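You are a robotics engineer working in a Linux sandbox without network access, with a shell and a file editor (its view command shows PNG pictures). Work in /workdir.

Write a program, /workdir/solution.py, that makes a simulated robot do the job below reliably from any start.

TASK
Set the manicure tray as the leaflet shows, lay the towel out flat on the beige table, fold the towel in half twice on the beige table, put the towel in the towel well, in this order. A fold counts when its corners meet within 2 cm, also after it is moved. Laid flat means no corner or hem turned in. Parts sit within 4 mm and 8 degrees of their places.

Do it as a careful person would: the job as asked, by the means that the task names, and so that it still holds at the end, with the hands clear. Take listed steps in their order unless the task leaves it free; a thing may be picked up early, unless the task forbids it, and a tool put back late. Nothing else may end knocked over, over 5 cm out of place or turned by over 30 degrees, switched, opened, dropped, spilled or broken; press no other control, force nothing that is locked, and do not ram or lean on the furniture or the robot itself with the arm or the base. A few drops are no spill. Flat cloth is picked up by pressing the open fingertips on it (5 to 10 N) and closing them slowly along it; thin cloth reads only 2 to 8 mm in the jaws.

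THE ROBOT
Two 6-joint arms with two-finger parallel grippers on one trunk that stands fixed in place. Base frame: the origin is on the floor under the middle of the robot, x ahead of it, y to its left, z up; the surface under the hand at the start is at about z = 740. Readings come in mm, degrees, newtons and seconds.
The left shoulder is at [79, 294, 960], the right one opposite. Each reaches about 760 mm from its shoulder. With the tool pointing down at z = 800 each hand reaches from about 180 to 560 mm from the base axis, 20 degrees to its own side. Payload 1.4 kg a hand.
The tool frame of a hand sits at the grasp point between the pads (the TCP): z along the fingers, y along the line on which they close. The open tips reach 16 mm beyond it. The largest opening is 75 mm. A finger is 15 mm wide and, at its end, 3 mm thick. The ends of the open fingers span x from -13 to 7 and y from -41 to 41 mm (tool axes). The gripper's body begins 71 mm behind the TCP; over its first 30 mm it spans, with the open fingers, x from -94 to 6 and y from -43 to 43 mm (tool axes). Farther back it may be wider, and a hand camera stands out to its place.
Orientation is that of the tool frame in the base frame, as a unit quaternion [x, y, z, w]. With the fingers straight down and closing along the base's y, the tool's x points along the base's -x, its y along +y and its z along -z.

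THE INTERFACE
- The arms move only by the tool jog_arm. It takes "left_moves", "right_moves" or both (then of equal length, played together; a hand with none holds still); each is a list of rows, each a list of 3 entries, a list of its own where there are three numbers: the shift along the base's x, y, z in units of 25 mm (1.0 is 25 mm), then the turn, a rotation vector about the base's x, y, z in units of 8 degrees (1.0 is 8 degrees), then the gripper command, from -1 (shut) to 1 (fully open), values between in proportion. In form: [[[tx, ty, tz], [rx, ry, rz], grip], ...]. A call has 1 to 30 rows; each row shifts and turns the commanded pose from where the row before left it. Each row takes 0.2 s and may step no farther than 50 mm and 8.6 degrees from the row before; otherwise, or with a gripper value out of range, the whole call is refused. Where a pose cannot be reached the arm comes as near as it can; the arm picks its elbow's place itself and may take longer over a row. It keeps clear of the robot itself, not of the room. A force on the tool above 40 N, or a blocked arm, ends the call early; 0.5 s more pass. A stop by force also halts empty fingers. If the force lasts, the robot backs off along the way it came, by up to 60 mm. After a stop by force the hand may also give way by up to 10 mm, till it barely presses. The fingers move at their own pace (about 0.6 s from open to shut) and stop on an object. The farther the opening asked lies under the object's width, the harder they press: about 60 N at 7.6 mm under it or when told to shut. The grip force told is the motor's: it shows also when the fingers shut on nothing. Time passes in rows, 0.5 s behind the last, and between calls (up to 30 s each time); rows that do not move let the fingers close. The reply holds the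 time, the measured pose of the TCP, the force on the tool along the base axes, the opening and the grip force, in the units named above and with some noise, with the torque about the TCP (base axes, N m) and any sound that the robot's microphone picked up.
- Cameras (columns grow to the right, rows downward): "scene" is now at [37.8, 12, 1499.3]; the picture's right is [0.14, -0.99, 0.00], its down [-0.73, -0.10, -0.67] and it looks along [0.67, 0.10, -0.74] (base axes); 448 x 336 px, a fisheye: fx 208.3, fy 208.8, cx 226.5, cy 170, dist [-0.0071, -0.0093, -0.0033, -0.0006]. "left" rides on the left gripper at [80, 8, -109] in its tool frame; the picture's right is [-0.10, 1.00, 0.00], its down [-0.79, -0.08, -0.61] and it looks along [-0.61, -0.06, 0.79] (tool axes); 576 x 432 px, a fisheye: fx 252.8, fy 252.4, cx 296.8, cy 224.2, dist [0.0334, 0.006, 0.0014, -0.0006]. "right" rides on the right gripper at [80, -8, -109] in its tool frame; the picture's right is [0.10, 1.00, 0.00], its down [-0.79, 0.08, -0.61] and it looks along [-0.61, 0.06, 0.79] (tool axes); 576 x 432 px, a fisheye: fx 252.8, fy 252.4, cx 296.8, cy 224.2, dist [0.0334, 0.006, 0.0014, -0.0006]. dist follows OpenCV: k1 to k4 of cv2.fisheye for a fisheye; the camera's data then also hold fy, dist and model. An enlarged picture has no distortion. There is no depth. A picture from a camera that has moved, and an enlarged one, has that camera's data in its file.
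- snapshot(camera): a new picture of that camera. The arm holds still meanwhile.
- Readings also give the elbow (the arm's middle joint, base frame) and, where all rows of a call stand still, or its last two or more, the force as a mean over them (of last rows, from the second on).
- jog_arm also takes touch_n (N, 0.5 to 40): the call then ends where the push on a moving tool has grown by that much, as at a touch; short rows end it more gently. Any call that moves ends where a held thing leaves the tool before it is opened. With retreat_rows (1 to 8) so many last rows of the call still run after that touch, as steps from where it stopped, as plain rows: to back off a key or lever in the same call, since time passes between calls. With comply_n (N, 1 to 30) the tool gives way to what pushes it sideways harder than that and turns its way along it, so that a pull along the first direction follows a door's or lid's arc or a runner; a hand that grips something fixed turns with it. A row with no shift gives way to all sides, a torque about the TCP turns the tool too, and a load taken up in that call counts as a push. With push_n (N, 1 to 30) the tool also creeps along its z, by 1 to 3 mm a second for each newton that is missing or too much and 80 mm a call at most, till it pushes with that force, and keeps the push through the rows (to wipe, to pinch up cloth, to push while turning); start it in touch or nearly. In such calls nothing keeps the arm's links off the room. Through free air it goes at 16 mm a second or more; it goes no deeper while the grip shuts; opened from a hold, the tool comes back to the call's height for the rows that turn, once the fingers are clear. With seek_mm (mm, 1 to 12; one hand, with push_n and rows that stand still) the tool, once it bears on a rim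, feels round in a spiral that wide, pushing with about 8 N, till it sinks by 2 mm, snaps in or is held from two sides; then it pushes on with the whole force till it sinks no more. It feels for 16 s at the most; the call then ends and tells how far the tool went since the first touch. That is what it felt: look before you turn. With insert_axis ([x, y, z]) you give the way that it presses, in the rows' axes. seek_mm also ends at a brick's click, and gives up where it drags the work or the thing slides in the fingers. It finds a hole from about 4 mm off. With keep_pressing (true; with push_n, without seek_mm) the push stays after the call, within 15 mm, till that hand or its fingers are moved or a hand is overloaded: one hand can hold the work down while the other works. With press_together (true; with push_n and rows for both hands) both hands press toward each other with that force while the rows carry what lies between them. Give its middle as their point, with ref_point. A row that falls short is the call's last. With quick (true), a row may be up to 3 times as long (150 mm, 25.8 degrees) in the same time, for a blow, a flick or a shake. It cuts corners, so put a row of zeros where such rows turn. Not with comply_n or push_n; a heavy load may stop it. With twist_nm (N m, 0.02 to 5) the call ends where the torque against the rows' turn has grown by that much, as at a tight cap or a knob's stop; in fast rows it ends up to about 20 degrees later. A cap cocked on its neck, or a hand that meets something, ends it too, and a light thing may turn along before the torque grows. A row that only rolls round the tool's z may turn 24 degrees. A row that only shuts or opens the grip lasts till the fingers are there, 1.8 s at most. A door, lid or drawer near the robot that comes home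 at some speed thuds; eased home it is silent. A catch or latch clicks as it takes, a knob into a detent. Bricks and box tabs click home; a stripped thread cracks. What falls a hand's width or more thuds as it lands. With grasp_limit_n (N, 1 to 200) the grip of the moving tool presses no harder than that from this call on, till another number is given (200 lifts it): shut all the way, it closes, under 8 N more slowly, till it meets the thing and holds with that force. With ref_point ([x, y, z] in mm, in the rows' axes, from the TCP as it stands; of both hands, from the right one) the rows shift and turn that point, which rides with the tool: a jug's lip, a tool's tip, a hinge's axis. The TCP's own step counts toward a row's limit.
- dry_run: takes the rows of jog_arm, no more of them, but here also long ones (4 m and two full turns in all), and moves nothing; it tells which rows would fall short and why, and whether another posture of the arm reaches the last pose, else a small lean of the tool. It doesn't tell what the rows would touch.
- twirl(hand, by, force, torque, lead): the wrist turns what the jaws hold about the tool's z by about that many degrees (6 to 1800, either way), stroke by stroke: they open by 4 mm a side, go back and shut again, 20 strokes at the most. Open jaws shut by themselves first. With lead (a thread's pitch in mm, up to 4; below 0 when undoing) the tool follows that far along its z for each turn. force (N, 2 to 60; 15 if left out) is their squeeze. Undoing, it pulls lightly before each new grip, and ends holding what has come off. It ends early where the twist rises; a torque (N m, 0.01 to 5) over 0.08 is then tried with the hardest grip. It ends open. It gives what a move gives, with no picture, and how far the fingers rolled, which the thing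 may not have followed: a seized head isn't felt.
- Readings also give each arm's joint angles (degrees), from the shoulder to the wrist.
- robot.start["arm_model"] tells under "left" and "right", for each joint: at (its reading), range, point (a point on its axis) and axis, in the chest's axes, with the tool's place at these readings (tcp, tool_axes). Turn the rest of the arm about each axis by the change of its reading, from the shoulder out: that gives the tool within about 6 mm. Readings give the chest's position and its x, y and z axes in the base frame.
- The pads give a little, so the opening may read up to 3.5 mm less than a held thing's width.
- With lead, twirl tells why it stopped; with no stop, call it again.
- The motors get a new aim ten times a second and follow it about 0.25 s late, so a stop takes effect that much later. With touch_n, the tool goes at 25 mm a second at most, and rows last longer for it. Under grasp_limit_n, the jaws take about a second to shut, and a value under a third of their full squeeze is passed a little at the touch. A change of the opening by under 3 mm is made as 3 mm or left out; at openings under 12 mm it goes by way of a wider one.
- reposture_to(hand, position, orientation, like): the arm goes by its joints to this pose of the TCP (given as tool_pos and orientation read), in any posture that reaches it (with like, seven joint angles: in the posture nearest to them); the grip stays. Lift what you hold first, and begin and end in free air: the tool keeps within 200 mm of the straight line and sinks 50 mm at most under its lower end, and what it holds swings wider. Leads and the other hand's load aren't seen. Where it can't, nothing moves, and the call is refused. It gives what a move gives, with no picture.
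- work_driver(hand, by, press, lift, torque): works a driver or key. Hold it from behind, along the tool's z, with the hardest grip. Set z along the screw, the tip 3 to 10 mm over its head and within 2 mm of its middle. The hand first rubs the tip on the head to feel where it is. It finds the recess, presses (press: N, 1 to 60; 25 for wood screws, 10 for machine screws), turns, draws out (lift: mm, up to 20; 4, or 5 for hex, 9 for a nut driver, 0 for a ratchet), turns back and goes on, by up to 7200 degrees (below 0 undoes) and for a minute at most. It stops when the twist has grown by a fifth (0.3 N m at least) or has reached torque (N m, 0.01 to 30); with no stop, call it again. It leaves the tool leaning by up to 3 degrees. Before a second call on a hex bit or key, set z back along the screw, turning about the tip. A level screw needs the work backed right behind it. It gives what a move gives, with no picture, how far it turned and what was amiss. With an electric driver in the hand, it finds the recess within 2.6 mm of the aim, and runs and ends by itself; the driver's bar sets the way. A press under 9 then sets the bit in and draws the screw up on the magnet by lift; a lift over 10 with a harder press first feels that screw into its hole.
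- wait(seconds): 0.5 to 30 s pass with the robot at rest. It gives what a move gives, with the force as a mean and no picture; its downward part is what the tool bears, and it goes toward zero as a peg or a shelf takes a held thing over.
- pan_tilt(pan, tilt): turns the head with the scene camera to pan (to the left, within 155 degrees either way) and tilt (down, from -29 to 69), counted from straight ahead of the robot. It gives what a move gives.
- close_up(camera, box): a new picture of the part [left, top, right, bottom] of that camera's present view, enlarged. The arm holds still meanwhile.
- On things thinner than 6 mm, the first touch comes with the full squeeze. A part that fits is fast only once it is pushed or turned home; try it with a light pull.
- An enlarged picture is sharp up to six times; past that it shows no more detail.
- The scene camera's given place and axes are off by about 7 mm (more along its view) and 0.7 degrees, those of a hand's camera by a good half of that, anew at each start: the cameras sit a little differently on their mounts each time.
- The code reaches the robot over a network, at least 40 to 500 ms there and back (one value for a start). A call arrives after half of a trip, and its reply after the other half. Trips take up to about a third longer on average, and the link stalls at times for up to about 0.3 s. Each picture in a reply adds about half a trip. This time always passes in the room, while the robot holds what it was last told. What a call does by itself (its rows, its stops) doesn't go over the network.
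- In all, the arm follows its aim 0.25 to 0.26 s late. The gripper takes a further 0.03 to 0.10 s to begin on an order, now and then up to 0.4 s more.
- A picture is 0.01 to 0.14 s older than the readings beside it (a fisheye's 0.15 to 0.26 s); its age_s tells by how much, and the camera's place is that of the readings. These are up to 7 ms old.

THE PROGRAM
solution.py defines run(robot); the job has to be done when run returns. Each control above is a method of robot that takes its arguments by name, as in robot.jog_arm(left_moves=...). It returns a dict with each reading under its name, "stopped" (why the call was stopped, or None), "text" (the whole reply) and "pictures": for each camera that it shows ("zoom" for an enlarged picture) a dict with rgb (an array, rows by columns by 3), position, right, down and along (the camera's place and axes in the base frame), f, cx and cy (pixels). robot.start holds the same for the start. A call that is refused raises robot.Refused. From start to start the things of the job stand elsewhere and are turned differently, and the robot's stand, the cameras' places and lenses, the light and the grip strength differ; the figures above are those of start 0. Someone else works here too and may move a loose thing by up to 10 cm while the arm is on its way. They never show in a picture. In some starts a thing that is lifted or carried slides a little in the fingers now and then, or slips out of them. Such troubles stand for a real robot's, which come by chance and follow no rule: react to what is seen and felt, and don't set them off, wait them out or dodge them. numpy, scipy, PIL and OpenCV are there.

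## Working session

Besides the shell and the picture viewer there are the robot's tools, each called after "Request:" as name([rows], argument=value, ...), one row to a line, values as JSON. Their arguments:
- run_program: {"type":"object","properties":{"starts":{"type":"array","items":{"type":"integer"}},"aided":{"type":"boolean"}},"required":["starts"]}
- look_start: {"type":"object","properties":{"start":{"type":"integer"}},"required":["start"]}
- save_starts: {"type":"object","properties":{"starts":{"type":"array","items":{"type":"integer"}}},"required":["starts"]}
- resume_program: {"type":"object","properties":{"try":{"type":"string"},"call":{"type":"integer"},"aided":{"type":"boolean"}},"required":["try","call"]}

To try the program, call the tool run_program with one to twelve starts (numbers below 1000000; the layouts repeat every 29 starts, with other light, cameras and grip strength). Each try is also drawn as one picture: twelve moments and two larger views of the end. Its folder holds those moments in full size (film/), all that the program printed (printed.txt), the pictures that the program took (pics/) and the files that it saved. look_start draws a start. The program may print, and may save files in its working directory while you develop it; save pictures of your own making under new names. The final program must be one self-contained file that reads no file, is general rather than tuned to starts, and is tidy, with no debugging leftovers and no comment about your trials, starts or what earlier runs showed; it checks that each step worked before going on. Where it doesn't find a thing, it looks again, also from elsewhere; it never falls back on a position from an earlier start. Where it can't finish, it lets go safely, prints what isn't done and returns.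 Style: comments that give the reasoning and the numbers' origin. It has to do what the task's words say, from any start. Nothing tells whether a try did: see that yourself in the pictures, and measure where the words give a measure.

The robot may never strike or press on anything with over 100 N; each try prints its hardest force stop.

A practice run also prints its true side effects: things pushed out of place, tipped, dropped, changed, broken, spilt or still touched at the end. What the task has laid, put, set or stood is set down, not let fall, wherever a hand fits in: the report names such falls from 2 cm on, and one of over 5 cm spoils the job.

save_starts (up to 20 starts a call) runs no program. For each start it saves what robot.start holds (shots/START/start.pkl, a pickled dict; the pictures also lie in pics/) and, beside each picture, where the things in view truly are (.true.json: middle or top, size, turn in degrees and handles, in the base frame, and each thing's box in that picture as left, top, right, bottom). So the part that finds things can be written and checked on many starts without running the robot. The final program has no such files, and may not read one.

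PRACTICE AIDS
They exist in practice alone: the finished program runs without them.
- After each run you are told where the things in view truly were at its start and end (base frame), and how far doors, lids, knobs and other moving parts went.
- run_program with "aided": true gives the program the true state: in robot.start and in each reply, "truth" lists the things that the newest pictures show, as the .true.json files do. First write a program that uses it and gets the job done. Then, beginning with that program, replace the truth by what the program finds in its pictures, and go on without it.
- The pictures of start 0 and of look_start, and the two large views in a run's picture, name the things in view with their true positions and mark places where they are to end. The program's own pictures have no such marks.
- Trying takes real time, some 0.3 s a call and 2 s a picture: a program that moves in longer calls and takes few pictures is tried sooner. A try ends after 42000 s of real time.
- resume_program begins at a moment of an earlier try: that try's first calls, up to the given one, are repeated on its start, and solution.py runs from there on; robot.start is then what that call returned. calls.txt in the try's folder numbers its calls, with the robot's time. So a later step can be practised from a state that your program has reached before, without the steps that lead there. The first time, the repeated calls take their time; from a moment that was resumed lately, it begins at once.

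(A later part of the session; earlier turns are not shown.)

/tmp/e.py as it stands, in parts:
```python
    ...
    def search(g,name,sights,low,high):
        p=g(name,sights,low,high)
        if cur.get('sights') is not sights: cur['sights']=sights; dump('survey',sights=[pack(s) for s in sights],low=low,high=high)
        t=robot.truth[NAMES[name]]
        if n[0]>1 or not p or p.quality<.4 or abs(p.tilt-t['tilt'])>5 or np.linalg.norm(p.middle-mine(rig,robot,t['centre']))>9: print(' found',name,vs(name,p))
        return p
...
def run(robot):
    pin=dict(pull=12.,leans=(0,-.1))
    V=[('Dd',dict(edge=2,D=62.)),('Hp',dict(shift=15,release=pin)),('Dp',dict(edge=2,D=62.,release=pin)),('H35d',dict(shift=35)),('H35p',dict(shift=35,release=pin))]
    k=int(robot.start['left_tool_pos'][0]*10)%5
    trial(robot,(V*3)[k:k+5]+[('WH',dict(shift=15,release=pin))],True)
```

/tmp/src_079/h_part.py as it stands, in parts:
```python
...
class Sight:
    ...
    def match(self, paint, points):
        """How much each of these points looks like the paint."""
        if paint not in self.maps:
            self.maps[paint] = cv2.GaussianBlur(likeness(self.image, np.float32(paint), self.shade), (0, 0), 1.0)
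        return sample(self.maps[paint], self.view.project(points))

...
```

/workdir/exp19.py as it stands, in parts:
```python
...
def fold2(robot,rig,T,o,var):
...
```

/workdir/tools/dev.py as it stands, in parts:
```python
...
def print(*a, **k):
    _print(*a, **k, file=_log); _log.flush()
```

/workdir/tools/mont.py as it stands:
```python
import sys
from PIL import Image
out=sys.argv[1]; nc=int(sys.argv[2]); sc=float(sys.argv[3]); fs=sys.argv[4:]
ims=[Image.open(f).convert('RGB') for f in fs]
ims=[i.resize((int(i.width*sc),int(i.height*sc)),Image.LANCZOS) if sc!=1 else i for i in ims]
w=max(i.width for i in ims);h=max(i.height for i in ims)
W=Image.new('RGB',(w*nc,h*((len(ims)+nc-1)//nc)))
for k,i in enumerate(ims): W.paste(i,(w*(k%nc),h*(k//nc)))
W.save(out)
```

Request:
run_program(starts=[1,7,15,20,22,16,18,10,14,8], aided=true)

```text
start 1: the program ran to its end; ended at 684 s after 347 calls; force stops 0; side effects: none; picture: runs/081_start1/film.png
truly, at the start (base frame, mm): manicure tray middle [385.0, -49.0, 752.0], turned -91.0 degrees; hand lotion bottle middle [468.0, -427.0, 758.0], turned 4.0 degrees; cleanser bottle middle [348.0, -471.0, 782.0], turned -127.0 degrees; shine block middle [304.0, -408.0, 782.0], turned -79.0 degrees; salon file middle [524.0, -246.0, 805.0], turned -88.0 degrees; soaking cup middle [529.0, -316.0, 769.0], turned 127.0 degrees; cuticle cream jar middle [515.0, -491.0, 762.0], turned 22.0 degrees; dappen pot middle [458.0, -296.0, 766.0], turned -3.0 degrees; cuticle pusher middle [379.0, -332.0, 806.0], turned -88.0 degrees; towel middle [475.0, 195.0, 764.0], its own corners [[572.0, 256.0, 744.0], [485.0, 208.0, 743.0], [319.0, 156.0, 749.0], [517.0, 267.0, 763.0]], 25% lying open;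 beige table top [627.0, -440.0, 740.0], turned -90.0 degrees; towel well top [324.0, -47.0, 746.0], turned -91.0 degrees; manicure board middle [413.0, -290.0, 754.0], turned -88.0 degrees
truly, at the end (base frame, mm): manicure tray middle [385.0, -49.0, 752.0], turned -91.0 degrees; hand lotion bottle middle [468.0, -427.0, 758.0], turned 4.0 degrees; cleanser bottle middle [348.0, -471.0, 782.0], turned -127.0 degrees; shine block middle [304.0, -408.0, 782.0], turned -79.0 degrees; salon file middle [524.0, -246.0, 805.0], turned -88.0 degrees; soaking cup middle [529.0, -316.0, 769.0], turned 127.0 degrees; cuticle cream jar middle [515.0, -491.0, 762.0], turned 22.0 degrees; dappen pot middle [458.0, -296.0, 766.0], turned -3.0 degrees; cuticle pusher middle [379.0, -332.0, 806.0], turned -88.0 degrees; towel middle [325.0, -55.0, 758.0], its own corners [[258.0, -134.0, 749.0], [254.0, -131.0, 761.0], [269.0, -131.0, 773.0], [282.0, -140.0, 749.0]], 28% lying open; beige table top [627.0, -440.0, 740.0], turned -90.0 degrees; towel well top [324.0, -47.0, 746.0], turned -91.0 degrees

start 7: the program ran to its end; ended at 651 s after 271 calls; force stops 0; side effects: none; picture: runs/081_start7/film.png
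truly, at the start (base frame, mm): manicure tray middle [424.0, 35.0, 752.0], turned -157.0 degrees; hand lotion bottle middle [531.0, -418.0, 789.0], turned 126.0 degrees; cleanser bottle middle [388.0, -378.0, 755.0], turned 1.0 degrees; shine block middle [341.0, -256.0, 790.0], turned 56.0 degrees; salon file middle [523.0, -215.0, 805.0], turned -90.0 degrees; soaking cup middle [272.0, -341.0, 766.0], turned -170.0 degrees; cuticle cream jar middle [461.0, -367.0, 762.0], turned -144.0 degrees; dappen pot middle [293.0, -261.0, 766.0], turned -168.0 degrees; cuticle pusher middle [375.0, -295.0, 806.0], turned -90.0 degrees; towel middle [515.0, 238.0, 768.0], its own corners [[599.0, 310.0, 744.0], [519.0, 248.0, 743.0], [372.0, 165.0, 763.0], [547.0, 315.0, 751.0]], 23% lying open; beige table top [627.0, -390.0, 740.0], turned -90.0 degrees; towel well top [400.0, 92.0, 746.0], turned -157.0 degrees; manicure board middle [410.0, -255.0, 754.0], turned -90.0 degrees
truly, at the end (base frame, mm): manicure tray middle [431.0, 13.0, 752.0], turned -156.0 degrees; hand lotion bottle middle [531.0, -418.0, 789.0], turned 126.0 degrees; cleanser bottle middle [388.0, -378.0, 755.0], turned 1.0 degrees; shine block middle [341.0, -256.0, 790.0], turned 56.0 degrees; salon file middle [523.0, -215.0, 805.0], turned -90.0 degrees; soaking cup middle [272.0, -341.0, 766.0], turned -170.0 degrees; cuticle cream jar middle [461.0, -367.0, 762.0], turned -144.0 degrees; dappen pot middle [293.0, -261.0, 766.0], turned -168.0 degrees; cuticle pusher middle [375.0, -295.0, 806.0], turned -90.0 degrees; towel middle [397.0, 343.0, 743.0], its own corners [[227.0, 472.0, 743.0], [231.0, 219.0, 743.0], [563.0, 212.0, 747.0], [564.0, 470.0, 749.0]], 100% lying open; beige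 table top [627.0, -390.0, 740.0], turned -90.0 degrees; towel well top [406.0, 70.0, 746.0], turned -156.0 degrees

start 15: the program ran to its end; ended at 738 s after 363 calls; force stops 1, the hardest at 40 N; side effects: none; picture: runs/081_start15/film.png
truly, at the start (base frame, mm): manicure tray middle [456.0, -40.0, 752.0], turned -102.0 degrees; hand lotion bottle middle [530.0, -504.0, 789.0], turned -154.0 degrees; cleanser bottle middle [588.0, -462.0, 782.0], turned 166.0 degrees; shine block middle [291.0, -218.0, 782.0], turned 171.0 degrees; salon file middle [573.0, -265.0, 805.0], turned -90.0 degrees; soaking cup middle [290.0, -340.0, 765.0], turned 88.0 degrees; cuticle cream jar middle [330.0, -469.0, 762.0], turned -130.0 degrees; dappen pot middle [623.0, -513.0, 758.0], turned -5.0 degrees; cuticle pusher middle [425.0, -345.0, 806.0], turned -90.0 degrees; towel middle [457.0, 189.0, 764.0], its own corners [[532.0, 274.0, 744.0], [463.0, 201.0, 743.0], [313.0, 115.0, 753.0], [486.0, 270.0, 750.0]], 27% lying open; beige table top [677.0, -440.0, 740.0], turned -90.0 degrees; towel well top [395.0, -27.0, 746.0], turned -102.0 degrees; manicure board middle [460.0, -305.0, 754.0], turned -90.0 degrees
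truly, at the end (base frame, mm): manicure tray middle [456.0, -60.0, 752.0], turned -99.0 degrees; hand lotion bottle middle [530.0, -504.0, 789.0], turned -154.0 degrees; cleanser bottle middle [588.0, -462.0, 782.0], turned 166.0 degrees; shine block middle [291.0, -218.0, 782.0], turned 171.0 degrees; salon file middle [573.0, -265.0, 805.0], turned -90.0 degrees; soaking cup middle [290.0, -340.0, 765.0], turned 88.0 degrees; cuticle cream jar middle [330.0, -469.0, 762.0], turned -130.0 degrees; cuticle pusher middle [425.0, -345.0, 806.0], turned -90.0 degrees; towel middle [396.0, -61.0, 758.0], its own corners [[316.0, -116.0, 751.0], [326.0, -137.0, 758.0], [328.0, -132.0, 765.0], [335.0, -130.0, 749.0]], 27% lying open; beige table top [677.0, -440.0, 740.0], turned -90.0 degrees; towel well top [395.0, -50.0, 746.0], turned -99.0 degrees

start 20: the program ran to its end; ended at 629 s after 350 calls; force stops 0; side effects: none; picture: runs/081_start20/film.png
truly, at the start (base frame, mm): manicure tray middle [403.0, -81.0, 752.0], turned -90.0 degrees; hand lotion bottle middle [260.0, -513.0, 789.0], turned -160.0 degrees; cleanser bottle middle [472.0, -444.0, 782.0], turned 25.0 degrees; shine block middle [578.0, -254.0, 752.0], turned -91.0 degrees; salon file middle [480.0, -262.0, 805.0], turned -93.0 degrees; soaking cup middle [233.0, -302.0, 769.0], turned 103.0 degrees; cuticle cream jar middle [334.0, -239.0, 770.0], turned 161.0 degrees; dappen pot middle [407.0, -491.0, 758.0], turned 145.0 degrees; cuticle pusher middle [328.0, -334.0, 806.0], turned -93.0 degrees; towel middle [388.0, 264.0, 763.0], its own corners [[501.0, 276.0, 743.0], [397.0, 267.0, 742.0], [236.0, 285.0, 750.0], [458.0, 327.0, 747.0]], 31% lying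 open; beige table top [577.0, -440.0, 740.0], turned -90.0 degrees; towel well top [341.0, -80.0, 746.0], turned -90.0 degrees; manicure board middle [365.0, -296.0, 754.0], turned -93.0 degrees
truly, at the end (base frame, mm): manicure tray middle [403.0, -81.0, 752.0], turned -90.0 degrees; hand lotion bottle middle [260.0, -513.0, 789.0], turned -160.0 degrees; cleanser bottle middle [472.0, -444.0, 782.0], turned 25.0 degrees; shine block middle [578.0, -254.0, 752.0], turned -91.0 degrees; salon file middle [480.0, -262.0, 805.0], turned -93.0 degrees; soaking cup middle [233.0, -302.0, 769.0], turned 103.0 degrees; cuticle cream jar middle [334.0, -239.0, 770.0], turned 161.0 degrees; dappen pot middle [407.0, -491.0, 758.0], turned 145.0 degrees; cuticle pusher middle [328.0, -334.0, 806.0], turned -93.0 degrees; towel middle [347.0, -83.0, 761.0], its own corners [[394.0, -168.0, 766.0], [406.0, -170.0, 749.0], [386.0, -168.0, 749.0], [390.0, -165.0, 776.0]], 26% lying open; beige table top [577.0, -440.0, 740.0], turned -90.0 degrees; towel well top [341.0, -80.0, 746.0], turned -90.0 degrees

start 22: the program ran to its end; ended at 701 s after 351 calls; force stops 2, the hardest at 40 N; side effects: none; picture: runs/081_start22/film.png
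truly, at the start (base frame, mm): manicure tray middle [429.0, 1.0, 752.0], turned -78.0 degrees; hand lotion bottle middle [345.0, -239.0, 797.0], turned 155.0 degrees; cleanser bottle middle [467.0, -278.0, 790.0], turned 128.0 degrees; shine block middle [521.0, -263.0, 790.0], turned -128.0 degrees; salon file middle [523.0, -215.0, 805.0], turned -90.0 degrees; soaking cup middle [466.0, -390.0, 761.0], turned -24.0 degrees; cuticle cream jar middle [368.0, -500.0, 762.0], turned -49.0 degrees; dappen pot middle [353.0, -432.0, 758.0], turned 95.0 degrees; cuticle pusher middle [375.0, -295.0, 806.0], turned -90.0 degrees; towel middle [407.0, 314.0, 763.0], its own corners [[507.0, 364.0, 745.0], [414.0, 324.0, 743.0], [244.0, 303.0, 753.0], [460.0, 383.0, 750.0]], 26% lying open; beige table top [627.0, -390.0, 740.0], turned -90.0 degrees; towel well top [369.0, -12.0, 746.0], turned -78.0 degrees; manicure board middle [410.0, -255.0, 754.0], turned -90.0 degrees
truly, at the end (base frame, mm): manicure tray middle [432.0, -20.0, 752.0], turned -73.0 degrees; hand lotion bottle middle [345.0, -239.0, 797.0], turned 155.0 degrees; cleanser bottle middle [467.0, -278.0, 790.0], turned 128.0 degrees; shine block middle [521.0, -263.0, 790.0], turned -128.0 degrees; salon file middle [523.0, -215.0, 805.0], turned -90.0 degrees; soaking cup middle [466.0, -390.0, 761.0], turned -24.0 degrees; cuticle cream jar middle [368.0, -500.0, 762.0], turned -49.0 degrees; dappen pot middle [353.0, -432.0, 758.0], turned 95.0 degrees; cuticle pusher middle [375.0, -295.0, 806.0], turned -90.0 degrees; towel middle [381.0, -41.0, 760.0], its own corners [[460.0, -100.0, 761.0], [465.0, -102.0, 752.0], [458.0, -97.0, 749.0], [446.0, -105.0, 771.0]], 26% lying open; beige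 table top [627.0, -390.0, 740.0], turned -90.0 degrees; towel well top [373.0, -38.0, 746.0], turned -73.0 degrees

start 16: the program ran to its end; ended at 637 s after 320 calls; force stops 1, the hardest at 41 N; side effects: none; picture: runs/081_start16/film.png
truly, at the start (base frame, mm): manicure tray middle [414.0, -6.0, 752.0], turned -79.0 degrees; hand lotion bottle middle [270.0, -291.0, 797.0], turned 104.0 degrees; cleanser bottle middle [592.0, -247.0, 755.0], turned -90.0 degrees; shine block middle [439.0, -470.0, 782.0], turned 2.0 degrees; salon file middle [512.0, -210.0, 805.0], turned -90.0 degrees; soaking cup middle [504.0, -409.0, 761.0], turned 66.0 degrees; cuticle cream jar middle [289.0, -209.0, 770.0], turned -90.0 degrees; dappen pot middle [585.0, -328.0, 758.0], turned -136.0 degrees; cuticle pusher middle [365.0, -291.0, 806.0], turned -90.0 degrees; towel middle [384.0, 307.0, 763.0], its own corners [[495.0, 340.0, 745.0], [401.0, 313.0, 743.0], [221.0, 313.0, 751.0], [448.0, 366.0, 752.0]], 28% lying open; beige table top [627.0, -390.0, 740.0], turned -90.0 degrees; towel well top [353.0, -18.0, 746.0], turned -79.0 degrees; manicure board middle [400.0, -251.0, 754.0], turned -90.0 degrees
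truly, at the end (base frame, mm): manicure tray middle [415.0, -13.0, 752.0], turned -77.0 degrees; hand lotion bottle middle [270.0, -291.0, 797.0], turned 104.0 degrees; cleanser bottle middle [592.0, -247.0, 755.0], turned -90.0 degrees; shine block middle [439.0, -470.0, 782.0], turned 2.0 degrees; salon file middle [512.0, -210.0, 805.0], turned -90.0 degrees; soaking cup middle [504.0, -409.0, 761.0], turned 66.0 degrees; cuticle cream jar middle [289.0, -209.0, 770.0], turned -90.0 degrees; dappen pot middle [585.0, -328.0, 758.0], turned -136.0 degrees; cuticle pusher middle [365.0, -291.0, 806.0], turned -90.0 degrees; towel middle [409.0, 343.0, 751.0], its own corners [[299.0, 362.0, 743.0], [300.0, 370.0, 753.0], [313.0, 351.0, 755.0], [366.0, 235.0, 744.0]], 34% lying open; beige table top [627.0, -390.0, 740.0], turned -90.0 degrees; towel well top [355.0, -27.0, 746.0], turned -77.0 degrees

start 18: the program ran to its end; ended at 600 s after 270 calls; force stops 1, the hardest at 47 N; side effects: none; picture: runs/081_start18/film.png
truly, at the start (base frame, mm): manicure tray middle [425.0, -77.0, 752.0], turned -103.0 degrees; hand lotion bottle middle [530.0, -460.0, 789.0], turned -111.0 degrees; cleanser bottle middle [460.0, -417.0, 790.0], turned 121.0 degrees; shine block middle [532.0, -572.0, 782.0], turned 28.0 degrees; salon file middle [523.0, -315.0, 805.0], turned -90.0 degrees; soaking cup middle [311.0, -520.0, 761.0], turned 170.0 degrees; cuticle cream jar middle [288.0, -353.0, 770.0], turned 35.0 degrees; dappen pot middle [369.0, -349.0, 766.0], turned 149.0 degrees; cuticle pusher middle [375.0, -395.0, 806.0], turned -90.0 degrees; towel middle [462.0, 127.0, 763.0], its own corners [[563.0, 184.0, 745.0],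 [471.0, 140.0, 743.0], [302.0, 109.0, 747.0], [510.0, 202.0, 755.0]], 26% lying open; beige table top [627.0, -490.0, 740.0], turned -90.0 degrees; towel well top [364.0, -63.0, 746.0], turned -103.0 degrees; manicure board middle [410.0, -355.0, 754.0], turned -90.0 degrees
truly, at the end (base frame, mm): manicure tray middle [431.0, -105.0, 752.0], turned -99.0 degrees; hand lotion bottle middle [530.0, -460.0, 789.0], turned -111.0 degrees; cleanser bottle middle [460.0, -417.0, 790.0], turned 121.0 degrees; shine block middle [532.0, -572.0, 782.0], turned 28.0 degrees; salon file middle [523.0, -315.0, 805.0], turned -90.0 degrees; soaking cup middle [311.0, -520.0, 761.0], turned 170.0 degrees; cuticle cream jar middle [288.0, -353.0, 770.0], turned 35.0 degrees; dappen pot middle [369.0, -349.0, 766.0], turned 149.0 degrees; cuticle pusher middle [375.0, -395.0, 806.0], turned -90.0 degrees; towel middle [385.0, 254.0, 752.0], its own corners [[285.0, 303.0, 743.0], [284.0, 295.0, 750.0], [286.0, 287.0, 759.0], [324.0, 153.0, 744.0]], 33% lying open; beige table top [627.0, -490.0, 740.0], turned -90.0 degrees; towel well top [369.0, -95.0, 746.0], turned -99.0 degrees

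start 10: the program ran to its end; ended at 670 s after 366 calls; force stops 1, the hardest at 40 N; side effects: none; picture: runs/081_start10/film.png
truly, at the start (base frame, mm): manicure tray middle [421.0, -88.0, 752.0], turned -79.0 degrees; hand lotion bottle middle [588.0, -526.0, 789.0], turned -62.0 degrees; cleanser bottle middle [578.0, -263.0, 755.0], turned -74.0 degrees; shine block middle [342.0, -317.0, 790.0], turned -7.0 degrees; salon file middle [496.0, -290.0, 805.0], turned -83.0 degrees; soaking cup middle [285.0, -442.0, 766.0], turned 34.0 degrees; cuticle cream jar middle [556.0, -364.0, 767.0], turned -107.0 degrees; dappen pot middle [487.0, -487.0, 758.0], turned 48.0 degrees; cuticle pusher middle [358.0, -386.0, 806.0], turned -83.0 degrees; towel middle [487.0, 195.0, 761.0], its own corners [[583.0, 252.0, 746.0], [495.0, 203.0, 742.0], [325.0, 166.0, 751.0], [539.0, 282.0, 748.0]], 32% lying open; beige table top [627.0, -490.0, 740.0], turned -90.0 degrees; towel well top [360.0, -100.0, 746.0], turned -79.0 degrees; manicure board middle [388.0, -342.0, 754.0], turned -83.0 degrees
truly, at the end (base frame, mm): manicure tray middle [423.0, -117.0, 752.0], turned -74.0 degrees; hand lotion bottle middle [588.0, -526.0, 789.0], turned -62.0 degrees; cleanser bottle middle [578.0, -263.0, 755.0], turned -74.0 degrees; shine block middle [342.0, -317.0, 790.0], turned -7.0 degrees; salon file middle [496.0, -290.0, 805.0], turned -83.0 degrees; soaking cup middle [285.0, -442.0, 766.0], turned 34.0 degrees; cuticle cream jar middle [556.0, -364.0, 767.0], turned -107.0 degrees; dappen pot middle [487.0, -487.0, 758.0], turned 48.0 degrees; cuticle pusher middle [358.0, -386.0, 806.0], turned -83.0 degrees; towel middle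 [405.0, 254.0, 751.0], its own corners [[305.0, 275.0, 743.0], [306.0, 276.0, 752.0], [314.0, 255.0, 762.0], [308.0, 253.0, 743.0]], 28% lying open; beige table top [627.0, -490.0, 740.0], turned -90.0 degrees; towel well top [364.0, -134.0, 746.0], turned -74.0 degrees

start 14: the program ran to its end; ended at 675 s after 303 calls; force stops 1, the hardest at 48 N; side effects: none; picture: runs/081_start14/film.png
truly, at the start (base frame, mm): manicure tray middle [397.0, 20.0, 752.0], turned -97.0 degrees; hand lotion bottle middle [462.0, -459.0, 789.0], turned -94.0 degrees; cleanser bottle middle [281.0, -412.0, 782.0], turned 128.0 degrees; shine block middle [503.0, -338.0, 790.0], turned -150.0 degrees; salon file middle [479.0, -264.0, 805.0], turned -92.0 degrees; soaking cup middle [283.0, -486.0, 761.0], turned 106.0 degrees; cuticle cream jar middle [368.0, -427.0, 762.0], turned -46.0 degrees; dappen pot middle [430.0, -283.0, 766.0], turned 24.0 degrees; cuticle pusher middle [329.0, -339.0, 806.0], turned -92.0 degrees; towel middle [345.0, 233.0, 763.0], its own corners [[426.0, 312.0, 744.0], [352.0, 245.0, 743.0], [194.0, 164.0, 749.0], [371.0, 313.0, 747.0]], 27% lying open; beige table top [577.0, -440.0, 740.0], turned -90.0 degrees; towel well top [336.0, 28.0, 746.0], turned -97.0 degrees; manicure board middle [365.0, -300.0, 754.0], turned -92.0 degrees
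truly, at the end (base frame, mm): manicure tray middle [398.0, -6.0, 752.0], turned -94.0 degrees; hand lotion bottle middle [462.0, -459.0, 789.0], turned -94.0 degrees; cleanser bottle middle [281.0, -412.0, 782.0], turned 128.0 degrees; shine block middle [503.0, -338.0, 790.0], turned -150.0 degrees; salon file middle [479.0, -264.0, 805.0], turned -92.0 degrees; soaking cup middle [283.0, -486.0, 761.0], turned 106.0 degrees; cuticle cream jar middle [368.0, -427.0, 762.0], turned -46.0 degrees; dappen pot middle [430.0, -283.0, 766.0], turned 24.0 degrees; cuticle pusher middle [329.0, -339.0, 806.0], turned -92.0 degrees; towel middle [324.0, 3.0, 760.0], its own corners [[389.0, 78.0, 764.0], [389.0, 77.0, 776.0], [388.0, 72.0, 784.0], [371.0, 75.0, 749.0]], 27% lying open; beige table top [577.0, -440.0, 740.0], turned -90.0 degrees; towel well top [336.0, -2.0, 746.0], turned -94.0 degrees

start 8: the program ran to its end; ended at 506 s after 270 calls; force stops 3, the hardest at 57 N; side effects: none; picture: runs/081_start8/film.png
truly, at the start (base frame, mm): manicure tray middle [437.0, -94.0, 752.0], turned -85.0 degrees; hand lotion bottle middle [365.0, -559.0, 789.0], turned -25.0 degrees; cleanser bottle middle [243.0, -297.0, 782.0], turned -88.0 degrees; shine block middle [412.0, -479.0, 782.0], turned 83.0 degrees; salon file middle [523.0, -315.0, 805.0], turned -90.0 degrees; soaking cup middle [249.0, -414.0, 767.0], turned -48.0 degrees; cuticle cream jar middle [300.0, -313.0, 770.0], turned -90.0 degrees; dappen pot middle [595.0, -360.0, 758.0], turned -163.0 degrees; cuticle pusher middle [375.0, -395.0, 806.0], turned -90.0 degrees; towel middle [478.0, 97.0, 763.0], its own corners [[582.0, 144.0, 746.0], [491.0, 105.0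, 742.0], [312.0, 89.0, 752.0], [537.0, 157.0, 776.0]], 26% lying open; beige table top [627.0, -490.0, 740.0], turned -90.0 degrees; towel well top [375.0, -99.0, 746.0], turned -85.0 degrees; manicure board middle [410.0, -355.0, 754.0], turned -90.0 degrees
truly, at the end (base frame, mm): manicure tray middle [437.0, -94.0, 752.0], turned -85.0 degrees; hand lotion bottle middle [365.0, -559.0, 789.0], turned -25.0 degrees; cleanser bottle middle [243.0, -297.0, 782.0], turned -88.0 degrees; shine block middle [412.0, -479.0, 782.0], turned 83.0 degrees; salon file middle [523.0, -315.0, 805.0], turned -90.0 degrees; soaking cup middle [249.0, -414.0, 767.0], turned -48.0 degrees; cuticle cream jar middle [300.0, -313.0, 770.0], turned -90.0 degrees; dappen pot middle [595.0, -360.0, 758.0], turned -163.0 degrees; cuticle pusher middle [375.0, -395.0, 806.0], turned -90.0 degrees; towel middle [370.0, 275.0, 752.0], its own corners [[280.0, 317.0, 749.0], [281.0, 321.0, 757.0], [283.0, 309.0, 766.0], [267.0, 290.0, 743.0]], 29% lying open; beige table top [627.0, -490.0, 740.0], turned -90.0 degrees; towel well top [375.0, -99.0, 746.0], turned -85.0 degrees
```

```bash
cd /workdir; grep -h -B1 '^second_fold' runs/081_*/log.txt | grep tips | tr -d ' '; grep '^START' runs/081_*/log.txt | sed 's/runs.081_start//; s/.log.txt//; s/, /,/g'; for d in runs/081_*; do awk -v s=${d#*start} '/tips/{t=$0} /^VAR/{print $0,"#" s,t; t=""}' $d/log.txt; done | sed 's/, /,/g; s/ t [0-9]*//; s/ \+/ /g; s/VAR //; s/delta //; s/cost [0-9]*//' | sort | cut -c1-175
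```

```text
tips[[2,5,2,1],[7,4,0,7],[2,2,58,5]]
tips[[1,-1,3,1],[12,-3,0,12],[2,2,56,9]]
tips[[0,0,2,0],[10,0,1,14],[4,2,59,14]]
tips[[-2,-5,3,-1],[11,-2,1,13],[2,3,58,12]]
tips[[1,-3,1,-1],[10,-1,0,7],[3,3,57,6]]
tips[[-1,-2,2,1],[10,-3,0,16],[3,2,59,14]]
tips[[-1,0,2,0],[10,0,0,14],[2,-3,58,13]]
tips[[-1,-3,2,1],[8,-3,1,15],[1,-3,58,14]]
1:START [[3,12],[3,15],[13,1]] 17 [182. 144.]
10:START [[1,6],[-1,12],[4,-3]] 16 [178. 146.]
14:START [[9,14],[4,13],[9,9]] 16 [191. 142.]
15:START [[3,14],[-6,8],[-3,0]] 15 [177. 141.]
16:START [[2,9],[-2,18],[0,2]] 18 [177. 147.]
18:START [[3,9],[-1,5],[3,0]] 9 [182. 136.]
20:START [[7,13],[0,4],[8,4]] 15 [187. 139.]
22:START [[-3,2],[1,6],[4,-4]] 10 [182. 139.]
8:START [[3,6],[9,9],[12,-4]] 13 [187. 144.]
Dd TROUBLE no pinch #14 
Dd [[-1,1],[1,4],[2,2]] gap 18 -> 20 [190. 143.] top 770.0 miss [ -0. -10.] w 9.0 pitch 0  #10 
Dd [[-1,7],[4,4],[-3,4]] gap 15 -> 21 [185. 141.] top 773.0 miss [9. 0.] w 8.2 pitch 20  #20 tips [[-1,0,2,0],[10,0,0,14],[2,-3,58,13]]
Dd [[-2,4],[4,10],[1,11]] gap 19 -> 27 [193. 148.] top 769.0 miss [ -3. -11.] w 8.6 pitch 0  #1 
Dd [[-3,1],[-3,1],[-3,0]] gap 20 -> 20 [193. 145.] top 775.0 miss [-12. 21.] TROUBLE the arm stopped: stopped in row 18 (left hand): the force on the tool passed its #8 
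Dd [[0,-1],[0,1],[0,2]] gap 20 -> 19 [191. 145.] top 771.0 miss [-3. 17.] TROUBLE the arm stopped: stopped in row 18 (left hand): the force on the tool passed its #16 
Dd [[1,1],[3,-3],[1,0]] gap 24 -> 25 [178. 143.] top 772.0 miss [ 8. 10.] TROUBLE the arm stopped: stopped in row 17 (left hand): the force on the tool passed its #15 
Dd [[4,1],[3,0],[1,2]] gap 14 -> 13 [186. 140.] top 778.0 miss [-3. 16.] TROUBLE the arm stopped: stopped in row 19 (left hand): the force on the tool passed its #22 
Dd [[9,146],[9,144],[5,145]] gap 14 -> 155 [203. 199.] top 772.0 miss [ 4. -38.] w 7.0 pitch -20  #18 
Dp TROUBLE no pinch #14 
Dp [[-1,0],[-2,3],[-2,0]] gap 22 -> 24 [190. 150.] top 769.0 miss [-8. -1.] w 8.8 pitch 20  #1 tips [[2,0,0,-9],[-7,-2,0,-38],[-10,0,59,-39]]
Dp [[-1,1],[0,0],[-1,1]] gap 34 -> 34 [205. 145.] top 775.0 miss [-8. 14.] TROUBLE the arm stopped: stopped in row 17 (left hand): the force on the tool passed its #8 
Dp [[-2,4],[2,5],[0,6]] gap 22 -> 21 [189. 146.] top 772.0 miss [ 12. -15.] TROUBLE the arm stopped: row 1 (row 1: the arm can't take that pose from this posture; s #10 
Dp [[-4,5],[-3,4],[-4,3]] gap 13 -> 15 [183. 142.] top 776.0 miss [-11. 14.] TROUBLE the arm stopped: stopped in row 17 (left hand): the force on the tool passed its #22 
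Dp [[-5,1],[-7,1],[-12,4]] gap 19 -> 22 [178. 137.] top 770.0 miss [ 19. -17.] TROUBLE the arm stopped: row 1 (row 1: the arm can't take that pose from this posture; s #15 
Dp [[5,130],[5,132],[8,130]] gap 21 -> 150 [202. 202.] top 769.0 miss [-10. -39.] w 7.2 pitch -10  #16 tips [[3,-2,0,0],[-10,-3,-2,0],[-8,-2,59,0]]
Dp [[6,-1],[5,1],[3,2]] gap 20 -> 20 [187. 140.] top 775.0 miss [-1. 1.] w 8.8 pitch 20  #20 tips [[6,0,1,-5],[-4,1,0,-54],[-7,-3,60,-54]]
H35d [[-1,-1],[0,-1],[-3,-6]] gap 17 -> 20 [189. 141.] top 773.0 miss [17. 3.] w 11.0 pitch 20  #1 tips [[2,5,2,1],[7,4,0,7],[2,2,58,5]]
H35d [[-4,-1],[0,-2],[2,-7]] gap 20 -> 18 [189. 142.] top 773.0 miss [21. 5.] w 12.6 pitch 20  #20 
H35d [[0,-2],[-3,-3],[-4,-6]] gap 9 -> 13 [179. 136.] top 772.0 miss [-11. 1.] TROUBLE the arm stopped: stopped in row 19 (left hand): the force on the tool passed its #18 tip
H35d [[1,3],[7,-2],[5,-5]] gap 18 -> 19 [189. 147.] top 770.0 miss [19. 3.] w 12.5 pitch 20  #16 tips [[1,-3,1,-1],[10,-1,0,7],[3,3,57,6]]
H35d [[3,0],[5,3],[3,2]] gap 13 -> 18 [196. 143.] top 771.0 miss [3. 3.] w 10.5 pitch 0  #8 
H35d [[3,2],[6,-1],[1,-4]] gap 16 -> 19 [186. 140.] top 771.0 miss [21. 2.] w 11.1 pitch 10  #10 tips [[1,-1,3,1],[12,-3,0,12],[2,2,56,9]]
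H35d [[3,9],[7,8],[7,2]] gap 13 -> 21 [188. 150.] top 786.0 miss [-16. 4.] TROUBLE the arm stopped: stopped in row 19 (left hand): the force on the tool passed its #14 
H35d [[4,1],[2,-2],[2,-4]] gap 15 -> 21 [182. 140.] top 773.0 miss [12. 2.] w 14.8 pitch -10  #15 tips [[-2,-5,3,-1],[11,-2,1,13],[2,3,58,12]]
H35d [[7,0],[7,-2],[7,-1]] gap 15 -> 16 [185. 141.] top 774.0 miss [14. 5.] w 12.8 pitch 0  #22 
H35p [[0,1],[-1,-2],[-3,-6]] gap 10 -> 14 [187. 139.] top 776.0 miss [8. 6.] w 12.9 pitch 0  #22 tips [[4,-1,1,-5],[-3,-1,0,-50],[-8,-1,58,-53]]
H35p [[0,1],[3,-2],[0,-1]] gap 19 -> 18 [189. 139.] top 771.0 miss [9. 9.] w 12.3 pitch -10  #10 tips [[2,-1,0,-6],[-6,0,-1,-62],[-10,1,59,-64]]
H35p [[2,-1],[-5,0],[-5,-1]] gap 21 -> 24 [180. 142.] top 773.0 miss [14. 4.] TROUBLE the arm stopped: row 1 (row 1: the arm can't take that pose from this posture; s #15 
H35p [[2,2],[4,1],[5,5]] gap 18 -> 20 [188. 144.] top 773.0 miss [4. 6.] w 12.0 pitch 30  #20 tips [[8,0,2,-5],[-1,2,1,-63],[-7,0,60,-67]]
H35p [[2,7],[-3,5],[-3,7]] gap 18 -> 20 [196. 144.] top 773.0 miss [3. 8.] w 10.5 pitch 0  #8 tips [[0,0,4,-3],[-1,0,2,-56],[-9,1,59,-58]]
H35p [[4,2],[2,0],[2,-1]] gap 19 -> 20 [193. 144.] top 771.0 miss [8. 8.] w 11.8 pitch -10  #16 tips [[2,-1,0,-6],[-5,0,-1,-60],[-10,0,59,-63]]
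H35p [[4,4],[3,1],[-2,1]] gap 20 -> 19 [193. 143.] top 773.0 miss [4. 5.] w 13.2 pitch -20  #1 tips [[1,-2,-1,-7],[-7,-3,-3,-63],[-12,-1,58,-64]]
H35p [[5,4],[4,2],[0,5]] gap 16 -> 22 [191. 145.] top 778.0 miss [15. 1.] TROUBLE the arm stopped: row 1 (row 1: the arm can't take that pose from this posture; s #14 tips [[0
H35p [[6,1],[9,0],[9,0]] gap 13 -> 14 [185. 135.] top 771.0 miss [6. 8.] w 14.5 pitch 10  #18 tips [[-1,-3,2,-5],[-3,-2,1,-58],[-8,-3,61,-58]]
Hp [[-1,1],[3,0],[1,-3]] gap 19 -> 21 [196. 144.] top 771.0 miss [2. 8.] w 12.5 pitch 10  #16 tips [[4,0,1,-7],[-3,0,0,-57],[-9,0,58,-59]]
Hp [[-5,-3],[-3,-3],[-2,-2]] gap 13 -> 13 [188. 139.] top 775.0 miss [4. 5.] w 13.3 pitch 0  #22 tips [[3,0,1,-5],[-1,0,1,-35],[-8,0,59,-37]]
Hp [[-7,0],[-4,2],[-5,2]] gap 21 -> 20 [182. 140.] top 774.0 miss [20. 1.] TROUBLE the arm stopped: row 1 (row 1: the arm can't take that pose from this posture; s #20 
Hp [[-9,-7],[-8,-3],[-8,0]] gap 22 -> 13 [186. 143.] top 771.0 miss [-3. -1.] w 9.8 pitch 20  #14 tips [[10,0,3,-6],[-4,-1,0,-49],[-8,-1,59,-50]]
Hp [[1,0],[0,3],[6,3]] gap 25 -> 19 [177. 142.] top 774.0 miss [1. 1.] w 14.4 pitch -20  #15 tips [[4,1,3,-7],[-6,-2,-1,-47],[-9,-2,58,-48]]
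Hp [[14,8],[13,7],[12,8]] gap 20 -> 34 [205. 144.] top 773.0 miss [7. 2.] TROUBLE the arm stopped: row 1 (row 1: the arm can't take that pose from this posture; s #8 
Hp [[2,5],[-3,2],[-1,0]] gap 20 -> 22 [190. 142.] top 773.0 miss [2. 8.] w 12.9 pitch -10  #10 tips [[0,1,-1,-4],[-4,1,-2,-47],[-9,2,56,-49]]
Hp [[3,1],[-2,-5],[-1,-3]] gap 27 -> 22 [195. 146.] top 774.0 miss [-3. 7.] w 13.0 pitch -10  #1 tips [[-2,1,1,-6],[-5,-1,-2,-58],[-10,-1,59,-59]]
WH [[-10,-2],[-8,-2],[-6,2]] gap 21 -> 18 [175. 148.] top 784.0 miss [ 2. -1.] TROUBLE the arm stopped: row 1 (row 1: the arm can't take that pose from this posture; s #14 
WH [[-2,0],[-7,-2],[-6,-7]] gap 20 -> 20 [173. 140.] top 784.0 miss [ 4. 19.] TROUBLE no way #20 
WH [[-6,-1],[-8,-1],[-8,-5]] gap 16 -> 19 [175. 140.] top 780.0 miss [-4. 17.] w 11.8 pitch 10  lead -1 [-1,1,2] #22 tips [[3,0,1,-5],[4,0,-2,-29],[-14,-3,54,-29]]
WH [[0,4],[3,4],[3,9]] gap 24 -> 29 [176. 148.] top 779.0 miss [ -6. -10.] w 12.8 pitch 0  lead -1 [-1,2,1] #1 tips [[1,-1,2,-7],[1,-2,-3,-51],[-13,-3,55,-51]]
WH [[1,0],[0,0],[0,0]] gap 34 -> 34 [207. 145.] top 777.0 miss [102. 363.] TROUBLE the arm stopped: stopped in row 16 (left hand): the force on the tool passed its #8 
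WH [[3,2],[3,1],[1,0]] gap 21 -> 23 [191. 147.] top 774.0 miss [232. 316.] TROUBLE the arm stopped: stopped in row 19 (left hand): the force on the tool passed its #10 
WH [[5,5],[4,1],[8,5]] gap 22 -> 24 [176. 149.] top 776.0 miss [-9. -9.] w 12.9 pitch 10  lead -1 [0,2,1] #15 tips [[1,-2,5,-7],[3,-3,-1,-45],[-8,-7,58,-45]]
```

```bash
cd /workdir && Q=1 python tools/fold2.py 059 060 061 068 069 070 075 076 078 | cut -c1-400 | head -9; python - <<'E'
import numpy as np
R=np.load('/tmp/fold2.npy'); N='side mu mv aimu aimv dragu dragv d2u d2v depth a b tilt grip slant S gap'.split()
print(len(R),{n:float(round(np.corrcoef(R[:,15],R[:,k])[0,1],2)) for k,n in enumerate(N)})
print(np.sort(R[:,15]).round())
for r in R[np.argsort(R[:,15])][::3]: print(' '.join('%4.0f'%x for x in r))
E
```

```text
         side   mu   mv aimu aimv drag drag  d2u  d2v dept    a    b tilt grip slan  a+b  gap
n 19 mean [  1.    0.1   1.2  -3.3 -14.4  -1.4  -6.6  -1.4  -0.3  35.2   7.1  13.6
   3.2   8.    0.5  18.   16.5] 
   std [0.  3.9 6.4 3.1 4.1 1.  1.8 0.7 0.5 2.7 4.9 5.3 4.6 0.6 0.5 4.1 4.7]
n 54 mean [ -1.    1.5   0.2  -3.5 -14.8  -2.2  -7.2  -0.8  -0.1  36.3   9.3  14.6
   2.9   8.1   1.9  19.7  16.8] 
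   std [0.  5.4 5.  2.6 4.6 0.9 1.9 0.8 0.5 2.6 2.9 3.7 8.9 1.2 3.5 4.3 5. ]
mu {'side': np.float64(-0.12), 'mu': np.float64(1.0), 'mv': np.float64(0.36), 'aimu': np.float64(0.52), 'aimv': np.float64(-0.26), 'dragu': np.float64(-0.09), 'dragv': np.float64(0.03), 'd2u': np.float64(-0.1), 'd2v': np.float64(-0.13), 'depth': np.float64(-0.14), 'a': np.float64(0.05), 'b': np.float64(0.04), 'tilt': np.float64(0.26), 'grip': np.float64(-0.09), 'slant': np.float64(0.03), 'a+b': np
mv {'side': np.float64(0.08), 'mu': np.float64(0.36), 'mv': np.float64(1.0), 'aimu': np.float64(0.07), 'aimv': np.float64(0.49), 'dragu': np.float64(-0.09), 'dragv': np.float64(-0.34), 'd2u': np.float64(-0.04), 'd2v': np.float64(-0.04), 'depth': np.float64(0.26), 'a': np.float64(-0.25), 'b': np.float64(-0.33), 'tilt': np.float64(0.31), 'grip': np.float64(-0.23), 'slant': np.float64(0.23), 'a+b': n
73 {'side': -0.18, 'mu': 0.15, 'mv': -0.09, 'aimu': 0.14, 'aimv': -0.06, 'dragu': -0.23, 'dragv': -0.07, 'd2u': 0.27, 'd2v': -0.1, 'depth': 0.1, 'a': 0.19, 'b': 0.0, 'tilt': 0.02, 'grip': 0.0, 'slant': -0.07, 'S': 1.0, 'gap': 0.43}
[11. 12. 12. 12. 13. 13. 13. 13. 13. 14. 15. 15. 15. 16. 16. 16. 16. 17.
 17. 17. 17. 17. 17. 17. 18. 18. 18. 18. 18. 18. 19. 19. 19. 19. 19. 19.
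 19. 19. 20. 20. 20. 20. 20. 20. 20. 21. 21. 21. 21. 21. 21. 21. 21. 21.
 21. 21. 22. 22. 22. 22. 22. 22. 22. 22. 23. 24. 24. 25. 25. 26. 27. 31.
 36.]
  -1   -5   -2   -5  -17   -1   -6   -1    1   34   10   15   10    7    4   11   12
   1    0   -4   -3  -14   -2   -5   -2   -0   34    8   15    0    7    0   12   10
  -1   -0    9   -2   -8   -3  -11   -1    1   39    6   13   10    8    4   13   15
   1   -5   -9  -11  -26   -4   -3    0    0   31   12   23    0    8    1   14   23
  -1    1   -6   -1  -22   -1   -4   -3   -0   34   12   17    0    8    0   15   14
  -1   -5   -4   -8  -18   -1   -7   -1    1   33   14   21    0    8    1   16   16
  -1   -5    5   -6  -14   -3   -8   -0   -0   34   10   16    0    6    1   17   14
   1   -2   -2   -1  -14   -1   -6   -1   -1   35    9   17    0    8    1   17   11
  -1    2    2   -2  -10   -3  -10    0    0   35   10   15    0    8    0   18   12
  -1   -3   -5   -6  -16   -1   -6   -3   -0   35   11   18    0    8    0   18   14
  -1    2    1   -2  -13   -3   -9   -1   -0   37   11   14    0    7    0   19   11
   1    3    4   -1  -11   -1   -9   -2    0   38    2    8    0    8    1   19   17
  -1    5    9   -3  -14   -2   -9   -1   -0   36   12   16   30    7   10   19   19
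  -1    0    2   -2  -10   -1   -5   -2   -1   38   10   13    0    9    0   20   13
  -1   -2   -2   -5   -6   -3   -6   -0   -0   42    6   12    0    9    1   20   14
   1    9    3    1  -13   -2   -6   -1   -0   36   10   12    0    9    0   21   18
  -1    1   10   -5   -8   -2   -8   -0   -0   40    7   12    0    7    1   21   20
  -1   -1    4   -1  -13   -2   -8   -0   -0   41    3    4    0    8    1   21   20
  -1   13    1    1  -29   -2   -7   -2   -0   29   17   23    0    7    1   21   25
  -1    2   -1   -1  -15   -2   -8   -2    1   37    8   16    0    9    0   22   13
  -1    1   -3   -1  -15   -2   -7   -0   -1   38   10   16    0    9    0   22   14
  -1    7   -2   -1  -22   -2   -8   -1    0   36   10   14    0    7    0   22   18
  -1    5    4   -6  -19   -2   -7   -0    0   33   14   19    0    6   11   24   19
  -1   19   15   -2  -12   -1   -7   -0    0   38    8   12   49    6    6   26   33
  -1   -7  -10    0  -18   -2   -8    0   -0   38   10   16    0    7    1   36   29
```

```bash
cd /workdir && cat > tools/mix.py <<'E'
import subprocess,re,glob,numpy as np
from scipy.spatial.distance import pdist
def dl(*b):
    o=subprocess.run(['python','tools/deltas.py',*b],capture_output=True,text=True).stdout.split('\n')
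    return [(np.array(eval(l.split()[1])),np.array(eval(l.split()[2]))) for l in o if re.match(r'\d+:',l)]
def var(b,names):
    return [np.array(eval(re.search(r'delta (\[\[.*?\]\])',l).group(1))) for f in glob.glob('runs/%s_*/log.txt'%b) for l in open(f) if l.startswith('VAR') and l.split()[1] in names and 'TROUBLE' not in l]
old=dl('068','069','070','078'); new=dl('080')
pin=[p for p,d in new]+[np.array(eval(re.search(r'\[\[.*?\]\]',l).group(0))) for f in glob.glob('runs/081_*/log.txt') for l in open(f) if l.startswith('START')]
PRE={'drop2':[p for p,d in old],'pin2':pin}
D={'drop well':[d for p,d in old],'pin well':[d for p,d in new],'pull table':var('081',('Hp','H35p')),'Hp':var('081',('Hp',)),'H35p':var('081',('H35p',)),'pull well':var('081',('WH',)),'pin table':var('079',('Hp',)),'H35d':var('081',('H35d',))}
def rate(P,Ds,off=0):
    g=[];a=[]
    for p in P:
        for d in Ds:
            c=np.vstack([[0,0],p+d+off]); g.append(pdist(c).max()); a.append(np.linalg.norm(c-np.roll(c,1,0),axis=1).max())
    return '%.2f/%.2f'%(np.mean(np.array(g)<=20),np.mean(np.array(a)<=20))
if __name__=='__main__':
    for n,P in PRE.items(): print(n,len(P),np.mean(P,0).round(1).tolist(),np.std(P,0).round(1).tolist())
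    for k,Ds in D.items():
        best=np.array([[0,10],[0,10],[0,0]])
        print(k.ljust(11),len(Ds),np.mean(Ds,0).round(1).tolist(),np.std(Ds,0).round(1).tolist(),[(rate(P,Ds),rate(P,Ds,(lambda m:np.array([[0,s],[0,s],[0,0]])-m)(m))) for P in PRE.values() for m in [np.mean(P,0)+np.mean(Ds,0)] for s in [(m[0,1]+m[1,1]-m[2,1])/2]])
E
python tools/mix.py
```

```text
drop2 30 [[4.0, 9.5], [-0.9, 9.3], [3.1, 0.5]] [[3.1, 2.9], [4.3, 4.7], [3.6, 5.1]]
pin2 17 [[2.8, 9.4], [0.1, 10.2], [4.8, 0.9]] [[2.8, 3.9], [3.8, 4.8], [4.2, 4.2]]
drop well   30 [[0.4, 1.7], [-2.2, 1.2], [-4.0, -0.3]] [[4.5, 3.6], [6.3, 4.2], [6.7, 4.8]] [('0.67/0.82', '0.75/0.86'), ('0.72/0.87', '0.75/0.90')]
pin well    8 [[-0.1, 1.9], [-3.4, 2.1], [-2.9, 0.0]] [[5.9, 2.8], [6.6, 6.2], [9.5, 7.6]] [('0.45/0.71', '0.53/0.75'), ('0.48/0.71', '0.52/0.77')]
pull table  13 [[0.7, 1.2], [0.3, -0.2], [0.2, 0.0]] [[3.8, 3.3], [4.1, 2.6], [4.3, 3.3]] [('0.86/0.91', '0.88/0.93'), ('0.85/0.92', '0.87/0.97')]
Hp          6 [[-1.5, -0.5], [-2.2, -1.0], [-0.8, -0.8]] [[4.2, 3.7], [3.3, 2.9], [4.1, 2.1]] [('0.89/0.92', '0.91/0.94'), ('0.88/0.95', '0.89/0.99')]
H35p        7 [[2.6, 2.6], [2.4, 0.4], [1.1, 0.7]] [[2.1, 2.1], [3.5, 2.2], [4.2, 4.0]] [('0.84/0.90', '0.84/0.91'), ('0.82/0.89', '0.88/0.97')]
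pull well   3 [[-0.3, 2.7], [-0.3, 1.3], [1.0, 3.0]] [[4.5, 2.6], [5.4, 2.1], [6.7, 5.9]] [('0.82/0.86', '0.82/0.88'), ('0.71/0.80', '0.78/0.90')]
pin table   8 [[-0.5, 0.9], [-0.5, 1.5], [-0.9, 0.8]] [[3.2, 1.4], [4.7, 1.9], [5.6, 2.2]] [('0.87/0.93', '0.88/0.94'), ('0.82/0.96', '0.86/0.99')]
H35d        7 [[1.9, 0.6], [3.9, -1.0], [2.4, -3.6]] [[3.3, 1.4], [2.9, 1.7], [2.9, 2.9]] [('0.78/0.89', '0.87/0.92'), ('0.82/0.93', '0.87/0.97')]
```

```bash
cd /workdir && ls runs/081_start15/*.png | tr '\n' ' ' | sed 's#runs/081_start15/##g'; python tools/mont.py v/m.png 4 0.8 $(ls runs/081_start15/s*.png | tail -4) $(ls runs/081_start22/s*.png | tail -8) $(ls runs/081_start15/t*.png | tail -4) $(ls runs/081_start1/t*.png | tail -4)
```

```text
film.png s07.png s08.png s09.png s10.png s12.png s13.png s14.png s17.png s18.png s19.png s20.png s22.png s23.png s24.png t01.png t02.png t03.png t04.png t05.png t06.png t11.png t15.png t16.png t21.png t25.png t26.png t27.png t28.png t29.png t30.png 
```

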